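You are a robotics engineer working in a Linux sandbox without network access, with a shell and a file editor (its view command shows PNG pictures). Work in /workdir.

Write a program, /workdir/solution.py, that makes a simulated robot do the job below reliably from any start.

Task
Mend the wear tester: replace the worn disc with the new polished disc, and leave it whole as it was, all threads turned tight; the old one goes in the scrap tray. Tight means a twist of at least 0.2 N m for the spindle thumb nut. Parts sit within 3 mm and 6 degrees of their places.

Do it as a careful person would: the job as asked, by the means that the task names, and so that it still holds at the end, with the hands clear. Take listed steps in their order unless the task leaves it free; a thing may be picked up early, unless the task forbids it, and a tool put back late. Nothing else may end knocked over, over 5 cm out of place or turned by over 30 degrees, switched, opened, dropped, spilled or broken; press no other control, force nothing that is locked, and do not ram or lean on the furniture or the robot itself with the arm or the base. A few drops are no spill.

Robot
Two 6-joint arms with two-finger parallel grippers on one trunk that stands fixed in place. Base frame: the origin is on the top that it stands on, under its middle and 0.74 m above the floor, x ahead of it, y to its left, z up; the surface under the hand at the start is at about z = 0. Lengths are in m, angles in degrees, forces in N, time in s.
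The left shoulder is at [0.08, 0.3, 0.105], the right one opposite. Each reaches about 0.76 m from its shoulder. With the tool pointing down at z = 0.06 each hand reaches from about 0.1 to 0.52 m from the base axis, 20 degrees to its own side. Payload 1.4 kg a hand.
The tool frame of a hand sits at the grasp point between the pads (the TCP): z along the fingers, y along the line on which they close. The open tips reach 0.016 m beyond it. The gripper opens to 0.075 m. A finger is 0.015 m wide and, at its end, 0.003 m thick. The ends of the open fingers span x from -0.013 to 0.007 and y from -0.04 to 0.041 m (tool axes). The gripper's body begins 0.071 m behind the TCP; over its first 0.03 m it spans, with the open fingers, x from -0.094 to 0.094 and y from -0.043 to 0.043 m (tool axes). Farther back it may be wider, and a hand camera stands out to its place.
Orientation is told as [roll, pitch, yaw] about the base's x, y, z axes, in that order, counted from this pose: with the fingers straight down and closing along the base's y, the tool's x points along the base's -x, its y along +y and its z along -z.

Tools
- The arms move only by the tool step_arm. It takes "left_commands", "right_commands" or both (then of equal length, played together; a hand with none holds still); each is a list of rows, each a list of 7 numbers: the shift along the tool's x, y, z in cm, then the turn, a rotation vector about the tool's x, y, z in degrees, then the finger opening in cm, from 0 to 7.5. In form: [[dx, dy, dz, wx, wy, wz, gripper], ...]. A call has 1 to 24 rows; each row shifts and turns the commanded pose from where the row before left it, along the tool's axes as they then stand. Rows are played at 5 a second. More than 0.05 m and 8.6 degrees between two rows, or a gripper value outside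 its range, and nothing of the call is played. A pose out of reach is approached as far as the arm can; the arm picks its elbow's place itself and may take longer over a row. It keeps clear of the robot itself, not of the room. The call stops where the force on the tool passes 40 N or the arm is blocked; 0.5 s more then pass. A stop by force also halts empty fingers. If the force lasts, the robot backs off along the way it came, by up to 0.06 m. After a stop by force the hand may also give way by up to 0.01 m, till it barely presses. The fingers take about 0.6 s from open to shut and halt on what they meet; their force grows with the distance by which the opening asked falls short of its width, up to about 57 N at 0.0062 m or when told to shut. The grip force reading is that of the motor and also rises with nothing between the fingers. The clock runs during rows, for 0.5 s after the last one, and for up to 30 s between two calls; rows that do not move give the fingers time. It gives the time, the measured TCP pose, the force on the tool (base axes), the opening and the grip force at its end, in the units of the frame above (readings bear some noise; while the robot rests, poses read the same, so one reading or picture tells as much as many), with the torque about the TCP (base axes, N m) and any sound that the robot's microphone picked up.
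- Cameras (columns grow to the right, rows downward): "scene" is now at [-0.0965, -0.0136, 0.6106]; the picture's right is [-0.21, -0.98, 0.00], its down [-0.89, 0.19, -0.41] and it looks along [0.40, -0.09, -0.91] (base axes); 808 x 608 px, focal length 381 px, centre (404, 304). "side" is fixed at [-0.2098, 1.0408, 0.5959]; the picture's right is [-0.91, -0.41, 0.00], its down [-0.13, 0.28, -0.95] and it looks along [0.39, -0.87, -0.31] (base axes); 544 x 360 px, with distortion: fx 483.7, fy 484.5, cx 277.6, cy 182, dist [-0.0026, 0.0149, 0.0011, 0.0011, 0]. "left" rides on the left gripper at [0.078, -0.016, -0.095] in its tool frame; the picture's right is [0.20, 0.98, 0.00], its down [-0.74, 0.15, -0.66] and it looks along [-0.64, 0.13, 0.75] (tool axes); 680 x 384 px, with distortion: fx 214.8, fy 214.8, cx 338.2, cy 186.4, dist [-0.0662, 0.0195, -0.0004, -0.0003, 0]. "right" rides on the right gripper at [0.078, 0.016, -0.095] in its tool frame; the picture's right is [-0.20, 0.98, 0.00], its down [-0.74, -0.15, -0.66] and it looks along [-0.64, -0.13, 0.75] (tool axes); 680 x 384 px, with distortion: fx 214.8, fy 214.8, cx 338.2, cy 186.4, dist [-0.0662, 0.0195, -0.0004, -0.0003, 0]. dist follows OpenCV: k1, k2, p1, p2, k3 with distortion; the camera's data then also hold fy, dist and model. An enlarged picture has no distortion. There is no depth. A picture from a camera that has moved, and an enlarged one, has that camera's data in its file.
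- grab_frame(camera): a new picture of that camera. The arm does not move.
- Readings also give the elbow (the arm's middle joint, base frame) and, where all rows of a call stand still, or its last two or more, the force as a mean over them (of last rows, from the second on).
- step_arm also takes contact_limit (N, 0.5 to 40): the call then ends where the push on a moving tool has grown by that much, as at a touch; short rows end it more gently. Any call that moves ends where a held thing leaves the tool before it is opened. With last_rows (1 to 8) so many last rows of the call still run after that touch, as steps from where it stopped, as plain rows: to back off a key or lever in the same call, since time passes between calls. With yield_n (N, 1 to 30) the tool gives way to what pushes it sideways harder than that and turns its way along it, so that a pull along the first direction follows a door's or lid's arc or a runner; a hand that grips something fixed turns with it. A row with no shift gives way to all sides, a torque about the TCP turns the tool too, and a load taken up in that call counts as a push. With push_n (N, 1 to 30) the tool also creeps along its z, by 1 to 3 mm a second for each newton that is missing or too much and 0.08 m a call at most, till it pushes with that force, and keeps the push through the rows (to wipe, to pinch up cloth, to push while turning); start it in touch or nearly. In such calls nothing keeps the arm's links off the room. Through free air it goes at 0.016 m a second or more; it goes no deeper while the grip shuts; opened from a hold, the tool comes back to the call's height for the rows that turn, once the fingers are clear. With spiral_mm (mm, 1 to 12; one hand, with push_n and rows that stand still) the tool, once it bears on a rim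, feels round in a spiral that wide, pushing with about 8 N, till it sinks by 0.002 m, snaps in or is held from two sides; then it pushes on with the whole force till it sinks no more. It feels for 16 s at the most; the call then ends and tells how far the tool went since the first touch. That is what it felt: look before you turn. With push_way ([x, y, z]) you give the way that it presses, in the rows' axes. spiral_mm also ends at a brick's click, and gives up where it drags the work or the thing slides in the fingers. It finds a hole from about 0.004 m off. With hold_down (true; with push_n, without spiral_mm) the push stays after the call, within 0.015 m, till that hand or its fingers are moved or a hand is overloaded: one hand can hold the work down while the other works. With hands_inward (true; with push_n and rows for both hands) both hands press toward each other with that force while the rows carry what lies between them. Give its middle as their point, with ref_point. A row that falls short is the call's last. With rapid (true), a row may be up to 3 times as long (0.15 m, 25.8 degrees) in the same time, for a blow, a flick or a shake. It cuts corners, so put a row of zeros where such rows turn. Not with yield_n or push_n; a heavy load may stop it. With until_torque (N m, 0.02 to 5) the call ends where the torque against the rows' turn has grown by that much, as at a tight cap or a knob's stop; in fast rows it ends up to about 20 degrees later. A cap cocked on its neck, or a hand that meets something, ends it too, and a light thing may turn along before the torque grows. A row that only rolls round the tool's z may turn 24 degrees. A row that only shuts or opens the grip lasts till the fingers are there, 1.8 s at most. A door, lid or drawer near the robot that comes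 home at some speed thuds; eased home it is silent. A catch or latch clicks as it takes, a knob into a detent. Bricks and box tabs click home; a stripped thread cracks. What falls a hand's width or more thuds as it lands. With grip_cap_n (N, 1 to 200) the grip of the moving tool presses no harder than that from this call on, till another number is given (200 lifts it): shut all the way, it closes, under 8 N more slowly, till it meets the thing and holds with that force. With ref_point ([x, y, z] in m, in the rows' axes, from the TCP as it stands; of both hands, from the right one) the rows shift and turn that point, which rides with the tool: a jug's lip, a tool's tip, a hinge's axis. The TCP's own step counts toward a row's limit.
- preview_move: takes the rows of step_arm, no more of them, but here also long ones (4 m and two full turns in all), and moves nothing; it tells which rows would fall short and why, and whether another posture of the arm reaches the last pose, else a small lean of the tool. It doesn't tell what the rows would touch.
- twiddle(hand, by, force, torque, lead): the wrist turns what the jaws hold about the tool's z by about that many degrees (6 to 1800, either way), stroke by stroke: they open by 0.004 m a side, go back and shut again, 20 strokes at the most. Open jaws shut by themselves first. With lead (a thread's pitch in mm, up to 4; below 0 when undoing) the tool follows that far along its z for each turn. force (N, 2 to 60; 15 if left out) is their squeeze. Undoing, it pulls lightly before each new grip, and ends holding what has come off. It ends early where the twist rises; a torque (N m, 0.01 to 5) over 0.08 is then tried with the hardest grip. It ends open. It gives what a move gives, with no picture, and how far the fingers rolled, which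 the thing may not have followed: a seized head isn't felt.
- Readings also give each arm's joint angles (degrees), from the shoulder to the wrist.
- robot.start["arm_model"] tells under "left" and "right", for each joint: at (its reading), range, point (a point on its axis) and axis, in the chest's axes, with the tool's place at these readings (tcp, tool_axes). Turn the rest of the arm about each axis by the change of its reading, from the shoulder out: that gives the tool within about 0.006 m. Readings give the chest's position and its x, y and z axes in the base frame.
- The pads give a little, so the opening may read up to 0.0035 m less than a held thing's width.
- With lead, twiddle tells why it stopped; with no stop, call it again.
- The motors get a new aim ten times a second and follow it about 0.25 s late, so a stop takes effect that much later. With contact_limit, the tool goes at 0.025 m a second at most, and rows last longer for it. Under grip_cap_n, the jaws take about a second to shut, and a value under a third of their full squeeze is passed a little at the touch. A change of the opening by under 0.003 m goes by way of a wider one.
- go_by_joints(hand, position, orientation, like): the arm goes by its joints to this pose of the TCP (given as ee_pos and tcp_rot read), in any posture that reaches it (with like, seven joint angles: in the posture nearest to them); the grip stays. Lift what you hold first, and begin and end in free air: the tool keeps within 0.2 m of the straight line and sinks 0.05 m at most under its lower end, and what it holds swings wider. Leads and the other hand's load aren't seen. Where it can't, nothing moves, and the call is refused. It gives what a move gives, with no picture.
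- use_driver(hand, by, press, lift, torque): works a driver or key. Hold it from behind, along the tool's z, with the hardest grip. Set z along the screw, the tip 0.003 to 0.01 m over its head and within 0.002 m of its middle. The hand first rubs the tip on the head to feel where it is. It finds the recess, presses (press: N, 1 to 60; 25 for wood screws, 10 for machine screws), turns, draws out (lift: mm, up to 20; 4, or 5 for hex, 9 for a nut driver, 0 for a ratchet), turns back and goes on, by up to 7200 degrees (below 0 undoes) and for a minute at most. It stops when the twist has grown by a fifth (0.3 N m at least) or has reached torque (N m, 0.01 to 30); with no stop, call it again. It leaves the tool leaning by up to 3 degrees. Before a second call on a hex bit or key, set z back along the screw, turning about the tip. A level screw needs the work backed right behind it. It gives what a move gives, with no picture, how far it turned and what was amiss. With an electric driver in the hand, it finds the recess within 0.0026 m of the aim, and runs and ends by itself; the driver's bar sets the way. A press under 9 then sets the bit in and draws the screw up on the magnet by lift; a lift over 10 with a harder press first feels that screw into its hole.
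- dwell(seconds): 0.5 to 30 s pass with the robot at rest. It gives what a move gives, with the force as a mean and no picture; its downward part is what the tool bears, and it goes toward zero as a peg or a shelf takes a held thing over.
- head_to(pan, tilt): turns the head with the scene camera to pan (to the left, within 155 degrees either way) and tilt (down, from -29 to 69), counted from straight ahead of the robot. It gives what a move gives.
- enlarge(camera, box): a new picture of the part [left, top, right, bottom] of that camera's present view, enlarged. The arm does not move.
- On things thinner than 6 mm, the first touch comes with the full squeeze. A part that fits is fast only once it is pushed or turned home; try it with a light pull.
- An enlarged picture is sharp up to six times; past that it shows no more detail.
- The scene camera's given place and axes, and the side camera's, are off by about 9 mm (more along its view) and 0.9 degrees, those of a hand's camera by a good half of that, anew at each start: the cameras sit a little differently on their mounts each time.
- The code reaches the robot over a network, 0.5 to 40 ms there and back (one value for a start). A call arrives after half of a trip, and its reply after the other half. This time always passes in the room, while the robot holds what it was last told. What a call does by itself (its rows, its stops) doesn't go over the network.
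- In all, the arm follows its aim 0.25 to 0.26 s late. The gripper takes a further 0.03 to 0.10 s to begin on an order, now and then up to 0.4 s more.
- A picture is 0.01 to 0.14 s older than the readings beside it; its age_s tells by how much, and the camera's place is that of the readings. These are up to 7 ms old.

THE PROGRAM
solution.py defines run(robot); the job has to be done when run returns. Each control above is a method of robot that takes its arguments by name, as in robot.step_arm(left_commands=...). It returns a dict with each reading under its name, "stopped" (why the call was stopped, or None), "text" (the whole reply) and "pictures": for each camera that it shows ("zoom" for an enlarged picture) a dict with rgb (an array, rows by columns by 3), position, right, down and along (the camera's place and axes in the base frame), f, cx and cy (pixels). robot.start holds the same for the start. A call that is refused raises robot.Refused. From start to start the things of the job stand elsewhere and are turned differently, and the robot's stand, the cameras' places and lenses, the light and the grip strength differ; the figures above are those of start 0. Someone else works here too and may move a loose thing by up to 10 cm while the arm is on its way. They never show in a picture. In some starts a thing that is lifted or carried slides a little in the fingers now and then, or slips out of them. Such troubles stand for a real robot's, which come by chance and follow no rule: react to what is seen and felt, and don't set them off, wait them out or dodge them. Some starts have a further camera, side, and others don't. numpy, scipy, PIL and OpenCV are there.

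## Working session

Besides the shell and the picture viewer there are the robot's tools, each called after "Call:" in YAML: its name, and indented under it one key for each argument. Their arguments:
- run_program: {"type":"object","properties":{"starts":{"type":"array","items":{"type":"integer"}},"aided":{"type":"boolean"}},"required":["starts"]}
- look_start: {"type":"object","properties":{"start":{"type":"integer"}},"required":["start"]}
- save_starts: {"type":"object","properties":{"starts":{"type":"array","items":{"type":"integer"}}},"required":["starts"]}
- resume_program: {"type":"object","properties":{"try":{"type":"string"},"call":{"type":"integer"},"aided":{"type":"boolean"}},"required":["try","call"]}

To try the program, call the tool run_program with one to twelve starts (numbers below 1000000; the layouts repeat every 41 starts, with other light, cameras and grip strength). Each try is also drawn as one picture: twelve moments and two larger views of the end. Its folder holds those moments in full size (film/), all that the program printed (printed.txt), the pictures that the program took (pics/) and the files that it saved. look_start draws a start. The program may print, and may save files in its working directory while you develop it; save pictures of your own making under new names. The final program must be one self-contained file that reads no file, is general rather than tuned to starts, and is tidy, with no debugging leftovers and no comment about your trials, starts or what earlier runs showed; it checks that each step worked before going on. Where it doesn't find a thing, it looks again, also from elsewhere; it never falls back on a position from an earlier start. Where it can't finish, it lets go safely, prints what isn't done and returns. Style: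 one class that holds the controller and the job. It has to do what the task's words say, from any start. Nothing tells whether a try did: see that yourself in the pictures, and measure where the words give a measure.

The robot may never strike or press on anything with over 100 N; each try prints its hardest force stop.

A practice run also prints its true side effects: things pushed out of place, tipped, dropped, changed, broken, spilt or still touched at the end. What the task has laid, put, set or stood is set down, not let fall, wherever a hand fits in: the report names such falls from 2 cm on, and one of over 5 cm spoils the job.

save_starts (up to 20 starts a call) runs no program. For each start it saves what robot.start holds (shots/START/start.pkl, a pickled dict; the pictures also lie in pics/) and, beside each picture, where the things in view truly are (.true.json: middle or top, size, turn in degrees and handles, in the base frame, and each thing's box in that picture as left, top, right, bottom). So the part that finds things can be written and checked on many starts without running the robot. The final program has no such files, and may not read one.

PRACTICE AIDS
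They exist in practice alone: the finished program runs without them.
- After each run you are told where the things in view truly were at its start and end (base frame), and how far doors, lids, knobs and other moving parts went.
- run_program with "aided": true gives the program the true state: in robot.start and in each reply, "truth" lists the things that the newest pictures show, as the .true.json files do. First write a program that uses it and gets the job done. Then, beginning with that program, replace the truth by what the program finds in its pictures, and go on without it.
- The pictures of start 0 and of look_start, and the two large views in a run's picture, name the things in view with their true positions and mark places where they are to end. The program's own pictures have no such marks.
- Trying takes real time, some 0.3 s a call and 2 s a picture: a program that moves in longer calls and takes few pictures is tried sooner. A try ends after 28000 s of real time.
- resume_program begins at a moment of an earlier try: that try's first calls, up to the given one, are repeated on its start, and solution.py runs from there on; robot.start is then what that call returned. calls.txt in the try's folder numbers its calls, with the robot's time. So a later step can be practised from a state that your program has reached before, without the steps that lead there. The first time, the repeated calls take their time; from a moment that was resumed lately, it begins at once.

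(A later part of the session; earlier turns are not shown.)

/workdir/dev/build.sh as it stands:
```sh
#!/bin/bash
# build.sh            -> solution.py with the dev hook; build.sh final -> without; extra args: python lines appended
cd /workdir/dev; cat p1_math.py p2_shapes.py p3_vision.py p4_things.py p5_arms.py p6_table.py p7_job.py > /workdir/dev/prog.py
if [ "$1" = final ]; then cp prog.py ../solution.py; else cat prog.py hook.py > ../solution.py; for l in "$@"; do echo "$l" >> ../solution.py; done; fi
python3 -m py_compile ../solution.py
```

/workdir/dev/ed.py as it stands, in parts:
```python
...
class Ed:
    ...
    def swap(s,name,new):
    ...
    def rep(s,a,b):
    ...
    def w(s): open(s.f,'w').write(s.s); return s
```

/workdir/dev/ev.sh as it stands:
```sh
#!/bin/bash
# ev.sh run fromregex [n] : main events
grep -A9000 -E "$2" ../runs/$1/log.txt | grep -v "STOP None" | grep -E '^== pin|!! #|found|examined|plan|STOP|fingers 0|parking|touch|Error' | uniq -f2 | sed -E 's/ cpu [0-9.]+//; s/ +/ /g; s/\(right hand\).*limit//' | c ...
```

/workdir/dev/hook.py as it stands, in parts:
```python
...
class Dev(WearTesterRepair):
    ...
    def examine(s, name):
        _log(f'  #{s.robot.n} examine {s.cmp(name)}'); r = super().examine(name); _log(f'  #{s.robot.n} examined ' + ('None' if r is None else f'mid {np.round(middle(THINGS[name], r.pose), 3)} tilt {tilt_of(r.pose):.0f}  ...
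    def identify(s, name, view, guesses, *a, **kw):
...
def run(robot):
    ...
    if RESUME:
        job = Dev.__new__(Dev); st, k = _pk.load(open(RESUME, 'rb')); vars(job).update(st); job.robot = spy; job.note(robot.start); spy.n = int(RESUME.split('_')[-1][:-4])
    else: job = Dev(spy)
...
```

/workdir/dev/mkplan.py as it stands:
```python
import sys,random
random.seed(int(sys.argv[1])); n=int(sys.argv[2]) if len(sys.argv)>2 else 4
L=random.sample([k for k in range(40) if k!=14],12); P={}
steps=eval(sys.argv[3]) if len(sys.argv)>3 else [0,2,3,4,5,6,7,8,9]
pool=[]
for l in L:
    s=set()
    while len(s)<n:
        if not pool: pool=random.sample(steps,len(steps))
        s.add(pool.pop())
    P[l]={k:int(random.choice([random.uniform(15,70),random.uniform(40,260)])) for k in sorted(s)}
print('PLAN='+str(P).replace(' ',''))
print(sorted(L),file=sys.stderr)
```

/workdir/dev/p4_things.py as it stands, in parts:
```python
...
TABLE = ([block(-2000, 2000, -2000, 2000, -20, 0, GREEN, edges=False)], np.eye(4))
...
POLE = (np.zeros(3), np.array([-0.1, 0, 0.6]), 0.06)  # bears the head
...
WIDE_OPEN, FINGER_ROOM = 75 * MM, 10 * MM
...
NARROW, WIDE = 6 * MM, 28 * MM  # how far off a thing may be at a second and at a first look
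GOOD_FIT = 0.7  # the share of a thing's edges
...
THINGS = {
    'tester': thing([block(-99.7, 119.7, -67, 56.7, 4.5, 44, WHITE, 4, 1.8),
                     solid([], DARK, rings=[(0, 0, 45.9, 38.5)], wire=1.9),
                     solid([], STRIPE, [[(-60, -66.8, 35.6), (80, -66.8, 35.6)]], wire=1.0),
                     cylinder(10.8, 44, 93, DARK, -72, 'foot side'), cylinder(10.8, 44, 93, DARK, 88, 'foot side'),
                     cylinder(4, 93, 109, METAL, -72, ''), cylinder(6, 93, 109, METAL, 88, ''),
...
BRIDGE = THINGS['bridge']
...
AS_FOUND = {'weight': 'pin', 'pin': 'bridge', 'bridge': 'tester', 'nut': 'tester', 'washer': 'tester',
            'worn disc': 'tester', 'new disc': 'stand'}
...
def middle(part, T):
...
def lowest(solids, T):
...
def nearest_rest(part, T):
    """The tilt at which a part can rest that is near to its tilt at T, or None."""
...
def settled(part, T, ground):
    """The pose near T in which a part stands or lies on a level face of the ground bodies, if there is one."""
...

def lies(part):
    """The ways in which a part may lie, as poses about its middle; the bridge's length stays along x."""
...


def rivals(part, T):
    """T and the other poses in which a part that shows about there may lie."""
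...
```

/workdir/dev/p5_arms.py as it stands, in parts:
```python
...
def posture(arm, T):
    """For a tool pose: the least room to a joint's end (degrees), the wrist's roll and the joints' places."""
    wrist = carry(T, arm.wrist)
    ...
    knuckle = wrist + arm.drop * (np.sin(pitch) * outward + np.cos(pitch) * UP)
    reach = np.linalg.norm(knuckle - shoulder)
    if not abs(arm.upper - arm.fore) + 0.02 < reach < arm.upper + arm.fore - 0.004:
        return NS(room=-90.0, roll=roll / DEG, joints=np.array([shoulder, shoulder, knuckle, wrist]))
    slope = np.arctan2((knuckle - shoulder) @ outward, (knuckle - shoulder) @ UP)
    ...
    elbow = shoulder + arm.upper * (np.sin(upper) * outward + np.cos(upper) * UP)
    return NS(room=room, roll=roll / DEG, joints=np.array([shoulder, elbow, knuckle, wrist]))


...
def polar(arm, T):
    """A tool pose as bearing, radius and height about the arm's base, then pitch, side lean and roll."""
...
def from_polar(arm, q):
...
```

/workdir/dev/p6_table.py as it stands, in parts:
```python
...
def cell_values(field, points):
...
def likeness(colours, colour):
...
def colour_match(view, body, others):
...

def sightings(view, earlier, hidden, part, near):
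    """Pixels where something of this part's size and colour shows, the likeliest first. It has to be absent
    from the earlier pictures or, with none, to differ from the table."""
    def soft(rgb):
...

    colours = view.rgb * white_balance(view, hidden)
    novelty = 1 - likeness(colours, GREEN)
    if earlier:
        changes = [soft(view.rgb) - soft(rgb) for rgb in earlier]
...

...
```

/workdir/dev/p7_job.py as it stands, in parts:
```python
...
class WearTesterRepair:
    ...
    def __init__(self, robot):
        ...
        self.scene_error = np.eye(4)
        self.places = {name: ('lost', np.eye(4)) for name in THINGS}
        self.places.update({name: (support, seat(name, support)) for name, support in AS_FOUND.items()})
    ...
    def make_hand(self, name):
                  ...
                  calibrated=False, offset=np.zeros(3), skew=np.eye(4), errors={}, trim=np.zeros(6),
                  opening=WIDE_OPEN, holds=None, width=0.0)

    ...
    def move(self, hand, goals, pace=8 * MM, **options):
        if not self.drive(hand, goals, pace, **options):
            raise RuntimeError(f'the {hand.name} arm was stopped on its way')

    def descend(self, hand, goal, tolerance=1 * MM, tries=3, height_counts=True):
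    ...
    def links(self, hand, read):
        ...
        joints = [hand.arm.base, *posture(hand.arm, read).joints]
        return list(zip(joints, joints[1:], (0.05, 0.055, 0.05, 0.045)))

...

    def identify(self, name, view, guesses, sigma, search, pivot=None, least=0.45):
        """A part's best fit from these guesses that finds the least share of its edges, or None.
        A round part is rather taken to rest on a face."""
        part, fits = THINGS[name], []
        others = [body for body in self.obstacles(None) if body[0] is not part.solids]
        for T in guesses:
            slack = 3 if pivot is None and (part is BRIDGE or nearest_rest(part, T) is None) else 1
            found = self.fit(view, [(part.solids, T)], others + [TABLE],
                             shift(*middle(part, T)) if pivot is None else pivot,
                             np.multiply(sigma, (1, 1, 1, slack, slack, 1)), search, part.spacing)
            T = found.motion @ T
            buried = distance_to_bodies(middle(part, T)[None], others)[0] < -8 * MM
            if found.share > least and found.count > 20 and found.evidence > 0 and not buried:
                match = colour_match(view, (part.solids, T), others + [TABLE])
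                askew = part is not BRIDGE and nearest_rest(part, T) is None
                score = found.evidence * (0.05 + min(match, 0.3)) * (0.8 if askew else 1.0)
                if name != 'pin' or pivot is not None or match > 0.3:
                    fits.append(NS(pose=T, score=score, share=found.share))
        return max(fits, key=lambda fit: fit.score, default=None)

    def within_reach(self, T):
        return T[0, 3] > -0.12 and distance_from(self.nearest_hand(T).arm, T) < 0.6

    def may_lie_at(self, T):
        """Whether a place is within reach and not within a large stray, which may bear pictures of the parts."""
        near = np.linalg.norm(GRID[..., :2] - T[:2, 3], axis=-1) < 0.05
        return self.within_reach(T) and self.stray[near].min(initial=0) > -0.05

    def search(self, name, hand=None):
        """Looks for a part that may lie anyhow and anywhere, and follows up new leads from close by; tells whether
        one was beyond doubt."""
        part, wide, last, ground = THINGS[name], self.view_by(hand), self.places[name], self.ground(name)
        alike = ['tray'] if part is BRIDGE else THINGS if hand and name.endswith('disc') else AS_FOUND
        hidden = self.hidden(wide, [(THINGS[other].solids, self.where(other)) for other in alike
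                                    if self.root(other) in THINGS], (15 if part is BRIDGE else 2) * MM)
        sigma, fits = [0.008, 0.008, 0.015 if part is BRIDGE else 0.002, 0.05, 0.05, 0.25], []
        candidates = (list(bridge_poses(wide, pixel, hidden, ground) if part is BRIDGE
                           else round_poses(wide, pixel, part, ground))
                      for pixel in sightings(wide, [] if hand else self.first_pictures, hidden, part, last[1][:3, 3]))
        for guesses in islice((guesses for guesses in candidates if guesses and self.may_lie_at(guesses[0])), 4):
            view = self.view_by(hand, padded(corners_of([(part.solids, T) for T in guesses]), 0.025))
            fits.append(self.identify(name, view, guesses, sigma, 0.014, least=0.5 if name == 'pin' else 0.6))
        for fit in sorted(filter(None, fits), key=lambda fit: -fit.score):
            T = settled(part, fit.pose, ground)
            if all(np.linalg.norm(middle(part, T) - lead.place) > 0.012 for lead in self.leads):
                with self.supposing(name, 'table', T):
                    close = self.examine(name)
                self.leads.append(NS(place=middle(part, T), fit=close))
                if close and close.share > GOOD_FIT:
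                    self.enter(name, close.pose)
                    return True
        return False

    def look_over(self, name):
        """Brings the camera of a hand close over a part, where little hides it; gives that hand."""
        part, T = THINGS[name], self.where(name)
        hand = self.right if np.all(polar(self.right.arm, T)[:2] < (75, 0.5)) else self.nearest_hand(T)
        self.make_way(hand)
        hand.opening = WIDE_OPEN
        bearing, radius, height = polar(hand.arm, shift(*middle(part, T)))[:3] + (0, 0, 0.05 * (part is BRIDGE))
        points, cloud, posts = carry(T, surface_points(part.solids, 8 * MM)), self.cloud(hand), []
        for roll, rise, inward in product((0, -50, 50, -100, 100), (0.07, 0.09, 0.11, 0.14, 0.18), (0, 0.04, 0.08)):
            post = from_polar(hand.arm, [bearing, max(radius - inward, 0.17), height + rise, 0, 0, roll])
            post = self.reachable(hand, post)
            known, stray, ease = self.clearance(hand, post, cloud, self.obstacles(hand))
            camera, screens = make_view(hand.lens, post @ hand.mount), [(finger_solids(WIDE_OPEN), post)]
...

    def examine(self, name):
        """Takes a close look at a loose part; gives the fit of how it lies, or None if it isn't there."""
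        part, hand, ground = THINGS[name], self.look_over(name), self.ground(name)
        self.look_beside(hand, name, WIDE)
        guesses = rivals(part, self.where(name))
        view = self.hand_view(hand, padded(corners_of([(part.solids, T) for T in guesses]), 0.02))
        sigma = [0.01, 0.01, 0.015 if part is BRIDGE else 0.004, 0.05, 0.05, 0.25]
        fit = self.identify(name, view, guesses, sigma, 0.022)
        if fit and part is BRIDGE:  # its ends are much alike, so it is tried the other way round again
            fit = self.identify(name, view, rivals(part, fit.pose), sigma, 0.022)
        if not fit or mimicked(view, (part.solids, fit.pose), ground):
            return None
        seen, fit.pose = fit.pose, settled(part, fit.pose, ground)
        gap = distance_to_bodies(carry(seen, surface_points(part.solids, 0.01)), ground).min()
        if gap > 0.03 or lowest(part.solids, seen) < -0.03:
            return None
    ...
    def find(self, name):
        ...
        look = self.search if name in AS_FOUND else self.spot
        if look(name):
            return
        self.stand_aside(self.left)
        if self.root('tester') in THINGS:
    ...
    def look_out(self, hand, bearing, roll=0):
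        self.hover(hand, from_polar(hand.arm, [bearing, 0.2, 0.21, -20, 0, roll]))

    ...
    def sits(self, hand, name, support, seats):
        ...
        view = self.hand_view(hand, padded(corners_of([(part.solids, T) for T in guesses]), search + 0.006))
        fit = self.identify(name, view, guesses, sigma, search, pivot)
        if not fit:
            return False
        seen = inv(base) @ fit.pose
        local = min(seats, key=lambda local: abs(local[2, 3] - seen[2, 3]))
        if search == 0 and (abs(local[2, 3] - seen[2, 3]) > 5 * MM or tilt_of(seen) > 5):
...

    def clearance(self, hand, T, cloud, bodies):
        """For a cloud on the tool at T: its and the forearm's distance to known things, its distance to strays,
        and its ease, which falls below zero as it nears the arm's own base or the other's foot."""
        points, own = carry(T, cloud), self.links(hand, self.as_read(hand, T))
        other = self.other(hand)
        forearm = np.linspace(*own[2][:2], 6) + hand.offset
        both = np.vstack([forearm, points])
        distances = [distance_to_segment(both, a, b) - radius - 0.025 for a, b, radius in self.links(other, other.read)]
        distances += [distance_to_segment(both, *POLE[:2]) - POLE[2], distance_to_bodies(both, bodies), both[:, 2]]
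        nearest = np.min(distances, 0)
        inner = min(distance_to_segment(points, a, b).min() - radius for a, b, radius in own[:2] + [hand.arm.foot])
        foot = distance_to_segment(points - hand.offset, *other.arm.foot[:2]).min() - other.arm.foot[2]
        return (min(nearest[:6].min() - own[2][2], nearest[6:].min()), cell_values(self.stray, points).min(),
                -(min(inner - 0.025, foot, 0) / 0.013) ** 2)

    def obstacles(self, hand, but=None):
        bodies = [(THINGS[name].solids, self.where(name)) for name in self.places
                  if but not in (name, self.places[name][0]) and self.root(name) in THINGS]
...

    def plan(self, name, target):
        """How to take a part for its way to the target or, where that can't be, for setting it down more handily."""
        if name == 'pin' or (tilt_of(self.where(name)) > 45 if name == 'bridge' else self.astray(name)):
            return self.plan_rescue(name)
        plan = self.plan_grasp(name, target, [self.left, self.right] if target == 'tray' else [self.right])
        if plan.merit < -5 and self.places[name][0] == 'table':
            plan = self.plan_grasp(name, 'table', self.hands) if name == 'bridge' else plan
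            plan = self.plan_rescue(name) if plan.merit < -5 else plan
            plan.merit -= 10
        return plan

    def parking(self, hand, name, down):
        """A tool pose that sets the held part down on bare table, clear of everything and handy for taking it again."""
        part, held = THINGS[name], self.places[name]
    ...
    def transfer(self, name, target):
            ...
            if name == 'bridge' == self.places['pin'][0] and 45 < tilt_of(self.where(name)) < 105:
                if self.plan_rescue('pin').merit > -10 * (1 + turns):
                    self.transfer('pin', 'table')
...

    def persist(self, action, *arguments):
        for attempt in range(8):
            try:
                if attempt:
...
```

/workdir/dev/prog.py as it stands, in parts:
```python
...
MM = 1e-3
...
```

```bash
cd /workdir/dev; mkdir -p bak38; cp p*.py hook.py bak38/; cat > e_18.py <<'E'
from ed import Ed
a=Ed('p5_arms.py')
a.rep("""    """+'"""'+"""For a tool pose: the least room to a joint's end (degrees), the wrist's roll and the joints' places."""+'"""',
"""    """+'"""'+"""For a tool pose: the least room to a joint's end (degrees), and the places of the joints and of the motor that
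    stands out from the wrist."""+'"""')
a.rep("""    reach = np.linalg.norm(knuckle - shoulder)
""","""    motor = wrist + 0.065 * (np.cos(pitch) * outward - np.sin(pitch) * UP)
    reach = np.linalg.norm(knuckle - shoulder)
""")
a.rep("NS(room=-90.0, roll=roll / DEG, joints=np.array([shoulder, shoulder, knuckle, wrist]))","NS(room=-90.0, joints=np.array([shoulder, shoulder, knuckle, wrist, motor]))")
a.rep("NS(room=room, roll=roll / DEG, joints=np.array([shoulder, elbow, knuckle, wrist]))","NS(room=room, joints=np.array([shoulder, elbow, knuckle, wrist, motor]))")
a.s+='''

def lookout(arm, bearing, roll=0):
    """A tool pose high over the table and near to the arm's base."""
    return from_polar(arm, [bearing, 0.2, 0.21, -20, 0, roll])
'''; a.w()
t=Ed('p6_table.py')
t.rep('''def sightings(view, earlier, hidden, part, near):
    """Pixels where something of this part's size and colour shows, the likeliest first. It has to be absent
    from the earlier pictures or, with none, to differ from the table."""''','''def sightings(view, earlier, hidden, deck, part, near):
    """Pixels where something of this part's size and colour shows, the likeliest first. It has to be absent
    from the earlier pictures or, with none, to differ from the table and the tester's deck."""''')
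t.rep("    novelty = 1 - likeness(colours, GREEN)\n","    novelty = 1 - np.maximum(likeness(colours, GREEN), outline_mask(view, [deck]) * likeness(colours, WHITE))\n")
Ed('p4_things.py').rep('''def lies(part):''','''def misplaced(part, T, ground):
    """Whether a part at T would float, or be buried in the ground bodies."""
    points = carry(T, surface_points(part.solids, 8 * MM))
    buried = np.mean(distance_to_bodies((points + points.mean(0)) / 2, ground) < -1.5 * MM)
    return buried > 0.5 or distance_to_bodies(points, ground).min() > 0.03


def lies(part):''')
e=Ed('p7_job.py')
e.rep("('lost', np.eye(4)) for name in THINGS}","('lost', shift(0.3)) for name in THINGS}")
e.rep("opening=WIDE_OPEN, holds=None, width=0.0)","opening=WIDE_OPEN, holds=None, width=0.0, stops=[])")
e.rep("""        if not self.drive(hand, goals, pace, **options):
            raise""","""        if not self.drive(hand, goals, pace, **options):
            hand.stops.append(self.pose(hand))
            raise""")
e.rep("(0.05, 0.055, 0.05, 0.045)))","(0.05, 0.055, 0.05, 0.045, 0.04)))")
e.swap('identify','''
    def identify(self, name, view, guesses, sigma, search, pivot=None, least=0.45):
        """A part's fits from these guesses that find the least share of its edges, the best first.
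        A round part is rather taken to rest on a face."""
        part, fits = THINGS[name], []
        others = [body for body in self.obstacles(None) if body[0] is not part.solids] + [TABLE]
        for T in guesses:
            slack = 3 if pivot is None and (part is BRIDGE or nearest_rest(part, T) is None) else 1
            fit = self.fit(view, [(part.solids, T)], others, shift(*middle(part, T)) if pivot is None else pivot,
                           np.multiply(sigma, (1, 1, 1, slack, slack, 1)), search, part.spacing)
            fit.seen = fit.motion @ T
            if fit.share > least and fit.count > 20 and fit.evidence > 0:
                match = colour_match(view, (part.solids, fit.seen), others)
                askew = part is not BRIDGE and nearest_rest(part, fit.seen) is None
                fit.score = fit.evidence * (0.05 + min(match, 0.3)) * (0.8 if askew else 1.0)
                if name != 'pin' or pivot is not None or match > 0.3:
                    fits.append(fit)
        return sorted(fits, key=lambda fit: -fit.score)

    def recognise(self, name, view, guesses, sigma, search, least=0.45):
        """The best fit of a loose part that is neither misplaced nor mimicked by other things, or None."""
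        part, ground = THINGS[name], self.ground(name)
        for fit in self.identify(name, view, guesses, sigma, search, least=least):
            fit.pose, body = settled(part, fit.seen, ground), (part.solids, fit.seen)
            if lowest(*body) > -0.03 and not misplaced(part, fit.pose, ground) and not mimicked(view, body, ground):
                whole = len(visible_edges(view, [body], [], part.spacing).points)
                fit.sure = fit.share > GOOD_FIT and fit.count > 0.4 * whole
                return fit
        return None
''')
e.swap('search','''
    def search(self, name, hand=None):
        """Looks for a part that may lie anyhow and anywhere, and follows up new leads from close by; tells whether
        one was beyond doubt."""
        part, wide, last, ground = THINGS[name], self.view_by(hand), self.where(name), self.ground(name)
        alike = ['tray'] if part is BRIDGE else THINGS if hand and name.endswith('disc') else AS_FOUND
        alike = [(THINGS[other].solids, self.where(other)) for other in alike
                 if other != 'tester' and self.root(other) in THINGS]
        (base, *fittings), tester = THINGS['tester'].solids, self.where('tester')
        hidden = self.hidden(wide, alike + [(fittings, tester)] * name.endswith('disc'),
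                             (15 if part is BRIDGE else 2) * MM)
        pixels = sightings(wide, [] if hand else self.first_pictures, hidden, carry(tester, base.corners), part,
                           last[:3, 3])
        candidates = (list(bridge_poses(wide, pixel, hidden, ground) if part is BRIDGE
                           else round_poses(wide, pixel, part, ground)) for pixel in pixels)
        sigma, fits = [0.008, 0.008, 0.015 if part is BRIDGE else 0.002, 0.05, 0.05, 0.25], []
        for guesses in islice((guesses for guesses in candidates if guesses and self.may_lie_at(guesses[0])), 4):
            view = self.view_by(hand, padded(corners_of([(part.solids, T) for T in guesses]), 0.025))
            fits.append(self.recognise(name, view, guesses, sigma, 0.014, 0.5 if name == 'pin' else 0.6))
        for fit in sorted(filter(None, fits), key=lambda fit: -fit.score):
            if all(np.linalg.norm(middle(part, fit.pose) - lead.place) > 0.012 for lead in self.leads):
                with self.supposing(name, 'table', fit.pose):
                    close = self.examine(name)
                self.leads.append(NS(place=middle(part, fit.pose), fit=close))
                if close and close.sure:
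                    self.enter(name, close.pose)
                    return True
        return False

    def search_nearby(self, name):
        """Looks for a part from close over the place where it was lost."""
        T = self.where(name)
        with self.supposing(name, 'table', upright(T, np.clip(T[2, 3], 0, 0.05))):
            hand = self.look_over(name)
            self.look_beside(hand, name, WIDE)
        return self.search(name, hand)
''')
e.swap('examine','''
    def examine(self, name):
        """Takes a close look at a loose part; gives the fit of how it lies, or None if it isn't there."""
        part, hand = THINGS[name], self.look_over(name)
        self.look_beside(hand, name, WIDE)
        guesses = rivals(part, self.where(name))
        view = self.hand_view(hand, padded(corners_of([(part.solids, T) for T in guesses]), 0.02))
        sigma = [0.01, 0.01, 0.015 if part is BRIDGE else 0.004, 0.05, 0.05, 0.25]
        fit = self.recognise(name, view, guesses, sigma, 0.022)
        if fit and part is BRIDGE:  # its ends are much alike, so it is tried the other way round again
            fit = self.recognise(name, view, rivals(part, fit.seen), sigma, 0.022)
        if fit:
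            self.learn_pose(hand, raised(self.pose(hand), (middle(part, fit.pose) - middle(part, fit.seen))[2]))
        return fit
''')
e.rep("""        if look(name):
            return
        self.stand_aside""","""        if look(name) or (name in AS_FOUND and self.search_nearby(name)):
            return
        self.stand_aside""")
e.rep("self.hover(hand, from_polar(hand.arm, [bearing, 0.2, 0.21, -20, 0, roll]))","self.hover(hand, lookout(hand.arm, bearing, roll))")
e.rep("""        fit = self.identify(name, view, guesses, sigma, search, pivot)
        if not fit:
            return False
        seen = inv(base) @ fit.pose
""","""        fits = self.identify(name, view, guesses, sigma, search, pivot)
        if not fits:
            return False
        seen = inv(base) @ fits[0].seen
""")
e.swap('clearance','''
    def clearance(self, hand, T, cloud, bodies):
        """For a cloud on the tool at T: its and the forearm's distance to known things, its distance to strays,
        and its ease, which falls below zero near the arm's own base, the other's foot or where it was stopped."""
        points, own = carry(T, cloud), self.links(hand, self.as_read(hand, T))
        other = self.other(hand)
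        forearm = np.vstack([np.linspace(*own[2][:2], 6), own[4][1]]) + hand.offset
        both = np.vstack([forearm, points])
        distances = [distance_to_segment(both, a, b) - radius - 0.025 for a, b, radius in self.links(other, other.read)]
        distances += [distance_to_segment(both, *POLE[:2]) - POLE[2], distance_to_bodies(both, bodies), both[:, 2]]
        nearest = np.min(distances, 0)
        inner = min(distance_to_segment(points, a, b).min() - radius for a, b, radius in own[:2] + [hand.arm.foot])
        foot = distance_to_segment(points - hand.offset, *other.arm.foot[:2]).min() - other.arm.foot[2]
        stops = sum(not exceeds(T, stop, (0.04, 25 * DEG)) for stop in hand.stops)
        return (min(nearest[:7].min() - own[2][2], nearest[7:].min()), cell_values(self.stray, points).min(),
                -(min(inner - 0.025, foot, 0) / 0.013) ** 2 - 6 * stops)
''')
e.swap('plan','''
    def plan(self, name, target):
        """How to take a part for its way to the target or, where that can't be, for setting it down more handily."""
        with self.arms_aside():
            if name == 'pin' or (tilt_of(self.where(name)) > 45 if name == 'bridge' else self.astray(name)):
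                return self.plan_rescue(name)
            plan = self.plan_grasp(name, target, [self.left, self.right] if target == 'tray' else [self.right])
            if plan.merit < -5 and self.places[name][0] == 'table':
                plan = self.plan_grasp(name, 'table', self.hands) if name == 'bridge' else plan
                plan = self.plan_rescue(name) if plan.merit < -5 else plan
                plan.merit -= 10
            return plan
''')
e.rep("self.plan_rescue('pin').merit >","self.plan('pin', 'table').merit >")
e.swap('stand_aside','''
    def in_the_way(self, hand):
        return polar(hand.arm, hand.read)[0] * hand.side < 30

    def stand_aside(self, hand):
        if self.in_the_way(hand):
            self.look_out(hand, 50 * hand.side)

    @contextmanager
    def arms_aside(self):
        """For the time being, takes each arm to be where it waits while the other works."""
        reads = self.right.read, self.left.read
        for hand in filter(self.in_the_way, self.hands):
            hand.read = lookout(hand.arm, 50 * hand.side)
        try:
            yield
        finally:
            self.right.read, self.left.read = reads
''')
e.rep("""    def persist(self, action, *arguments):
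""","""    def persist(self, action, *arguments):
        self.right.stops, self.left.stops = [], []
""")
h=Ed('hook.py')
h.rep("sh {r.share:.2f} sc {r.score:.1f} |","sh {r.share:.2f} sc {r.score:.1f} {r.sure} |")
h.rep("vars(job).update(st); job.robot = spy;","vars(job).update(st); job.robot = spy; job.right.stops, job.left.stops = [], [];")
E
python3 e_18.py && ./build.sh && grep -n "\.roll\b" p*.py | head; grep -n "@contextmanager" -B3 -A2 p7_job.py
```

```text
p5_arms.py:39:               80 - abs(lean) / DEG, arm.roll - abs(roll) / DEG)
p7_job.py:921:        self.roll(hand, stroke.aims[-2::-1])
p7_job.py:959:            self.roll(hand, stroke.aims[1:])
p7_job.py:987:                self.roll(hand, stroke.aims[1:])
p7_job.py:991:                    self.roll(hand, [blend(A, B, share)])
prog.py:694:               80 - abs(lean) / DEG, arm.roll - abs(roll) / DEG)
prog.py:1812:        self.roll(hand, stroke.aims[-2::-1])
prog.py:1850:            self.roll(hand, stroke.aims[1:])
prog.py:1878:                self.roll(hand, stroke.aims[1:])
prog.py:1882:                    self.roll(hand, [blend(A, B, share)])
187-            drop = PIN_DROP.get(support, PIN_DROP['hand'])
188-            self.places['pin'] = ('bridge', shift(BUSH, 0, -drop) @ turn(z=yaw_of(self.places['pin'][1])))
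189-
190:    @contextmanager
191-    def supposing(self, name, support, local):
192-        """For the time being, takes a part to be there."""
--
1059-        if self.in_the_way(hand):
1060-            self.look_out(hand, 50 * hand.side)
1061-
1062:    @contextmanager
1063-    def arms_aside(self):
1064-        """For the time being, takes each arm to be where it waits while the other works."""
```

```bash
cd /workdir/dev; ./build.sh "RESUME='/workdir/runs/038_start21/state_200.pkl'" "STOP_AT=('new disc','tester')"
```

```text
(no output)
```

Call:
resume_program:
  try: "038_start21"
  call: 200
  aided: true

```text
start 21: the program ran to its end; ended at 438 s after 51 calls; force stops 0; side effects: none; picture: runs/039_start21/film.png
truly, at the start (base frame, m): wear tester base middle [0.302, -0.131, 0.055], turned -104.0 degrees; polished disc middle [0.358, -0.39, 0.02], turned -64.0 degrees; clamp washer middle [0.309, -0.123, 0.07], turned -104.0 degrees; pin bridge middle [0.307, -0.131, 0.105], turned -104.0 degrees; wear pin middle [0.304, -0.145, 0.117], turned -104.0 degrees; pin weight middle [0.304, -0.145, 0.148], turned -104.0 degrees; spindle thumb nut middle [0.309, -0.123, 0.081], turned -104.0 degrees; worn disc middle [0.309, -0.123, 0.062], turned -104.0 degrees; scrap tray floor top [0.349, 0.124, 0.004], turned -117.0 degrees; disc stand middle [0.358, -0.39, 0.012], turned -64.0 degrees; leaflet middle [0.568, -0.275, 0.133], turned -88.0 degrees; scrap tray middle [0.349, 0.124, 0.014], turned -117.0 degrees
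truly, at the end (base frame, m): wear tester base middle [0.302, -0.131, 0.055], turned -104.0 degrees; polished disc middle [0.358, -0.39, 0.02], turned -64.0 degrees; clamp washer middle [0.004, -0.557, 0.004], turned 135.0 degrees; pin bridge middle [0.138, -0.564, 0.012], turned 134.0 degrees; wear pin middle [0.129, -0.552, 0.051], turned 135.0 degrees; pin weight middle [0.158, -0.044, 0.012], turned -40.0 degrees; spindle thumb nut middle [0.223, 0.039, 0.008], turned -7.0 degrees; worn disc middle [0.348, 0.126, 0.008], turned -151.0 degrees; scrap tray floor top [0.349, 0.124, 0.004], turned -117.0 degrees; scrap tray middle [0.349, 0.124, 0.014], turned -117.0 degrees
calls 251 t 437.2 cpu 30
```

```bash
cd /workdir/dev; W=175 ./ev.sh 039_start21 "==" 30; ./build.sh "RESUME='/workdir/runs/038_start7/state_294.pkl'" "STOP_AT=('new disc','tester')"
```

```text
 #225 examined mid [ 0.282 -0.082 0.056] tilt 17 yaw 95 sh 0.82 sc 17.5 True | truth [0.291, -0.079, 0.055] tilt 15 yaw -110.0
 #225 found worn disc table mid [ 0.282 -0.082 0.056] tilt 17 yaw 95 | truth [0.291, -0.079, 0.055] tilt 15 yaw -110.0
 plan merit 10.3 right [ 45 309 68 -14 -8 25] w 58 down 0->0
 #234 fingers 0 gap 56.6 force 54.7 F[-1.3, 0.4, 1.2]
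 #247 touch high 0.9 off[-0.7 0.8 1.6|0.4 -0.5 0.2]
```

Call:
resume_program:
  try: "038_start7"
  call: 294
  aided: true

```text
start 7: the program ran to its end; ended at 666 s after 68 calls; force stops 0; side effects: none; picture: runs/040_start7/film.png
truly, at the start (base frame, m): wear tester base middle [0.224, -0.007, 0.055], turned -149.0 degrees; polished disc middle [0.227, -0.289, 0.02], turned -113.0 degrees; clamp washer middle [0.235, -0.006, 0.07], turned -149.0 degrees; pin bridge middle [0.229, -0.01, 0.105], turned -149.0 degrees; wear pin middle [0.216, -0.018, 0.117], turned -149.0 degrees; pin weight middle [0.216, -0.018, 0.148], turned -149.0 degrees; spindle thumb nut middle [0.235, -0.006, 0.081], turned -149.0 degrees; worn disc middle [0.235, -0.006, 0.062], turned -149.0 degrees; scrap tray floor top [0.369, 0.221, 0.004], turned -103.0 degrees; scrap tray middle [0.369, 0.221, 0.014], turned -103.0 degrees; leaflet middle [0.54, -0.273, 0.133], turned -102.0 degrees; disc stand middle [0.227, -0.289, 0.012], turned -113.0 degrees
truly, at the end (base frame, m): wear tester base middle [0.224, -0.007, 0.055], turned -149.0 degrees; polished disc middle [0.227, -0.289, 0.02], turned -113.0 degrees; clamp washer middle [0.317, -0.066, 0.004], turned 93.0 degrees; pin bridge middle [0.084, -0.575, 0.012], turned 96.0 degrees; wear pin middle [0.083, -0.56, 0.051], turned 96.0 degrees; pin weight middle [0.306, -0.17, 0.012], turned 176.0 degrees; spindle thumb nut middle [0.121, 0.091, 0.008], turned -27.0 degrees; worn disc middle [0.371, 0.219, 0.008], turned -127.0 degrees; scrap tray floor top [0.369, 0.22, 0.004], turned -103.0 degrees; scrap tray middle [0.369, 0.22, 0.014], turned -103.0 degrees; disc stand middle [0.227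, -0.289, 0.012], turned -113.0 degrees; yellow exposure panel middle [0.236, -0.793, 0.068], turned -90.0 degrees; purple exposure panel middle [0.308, -0.793, 0.068], turned -90.0 degrees; leaflet middle [0.54, -0.273, 0.133], turned -102.0 degrees; green exposure panel middle [0.236, -0.855, 0.068], turned -90.0 degrees; red exposure panel middle [0.308, -0.855, 0.068], turned -90.0 degrees
calls 362 t 665.4 cpu 37
```

```bash
cd /workdir/dev; W=175 ./ev.sh 040_start7 "==" 30
```

```text
 #315 examined mid [0.214 0.018 0.048] tilt 0 yaw 0 sh 0.77 sc 12.2 True | truth [0.212, 0.043, 0.048] tilt 0 yaw -155.0
 #315 found worn disc table mid [0.214 0.018 0.048] tilt 0 yaw 0 | truth [0.212, 0.043, 0.048] tilt 0 yaw -155.0
 plan merit 10.4 right [ 64 352 62 -9 2 11] w 58 down 0->0
 #323 fingers 0 gap 56.7 force 56.6 F[-1.2, -2.0, -0.8]
 parking [ 75 448 17 -10 -2 -10] 0->0
 #330 touch high -1.1 off[-0.3 -3.2 -0.8|-0.2 0.0 -0.0]
 plan merit 9.2 left [-55 207 18 -8 -6 -34] w 58 down 0->0
 #344 fingers 0 gap 55.6 force 57.0 F[-2.0, 2.0, 9.6]
 #358 touch high -0.7 off[0.2 -2.5 -0.4|-0.1 -0.9 -0.1]
```

```bash
cd /workdir/dev; p=$(python3 mkplan.py 2 4 "[0,1,2,3,4,5,5,6,7,8,9]"); echo $p; ./build.sh "$p"
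```

```text
PLAN={3:{0:110,1:38,6:45,9:78},5:{3:69,4:138,5:239,7:117},38:{0:199,2:88,5:223,8:145},24:{1:195,4:85,5:66,8:58},10:{3:64,6:183,7:47,9:70},20:{2:52,4:16,5:35,8:55},17:{1:36,2:47,6:66,7:147},13:{0:39,3:64,5:89,9:61},34:{0:50,3:51,5:23,9:42},1:{1:91,2:19,4:216,6:29},19:{5:16,6:154,7:157,8:26},22:{3:55,4:51,5:66,9:51}}[1, 3, 5, 10, 13, 17, 19, 20, 22, 24, 34, 38]
```

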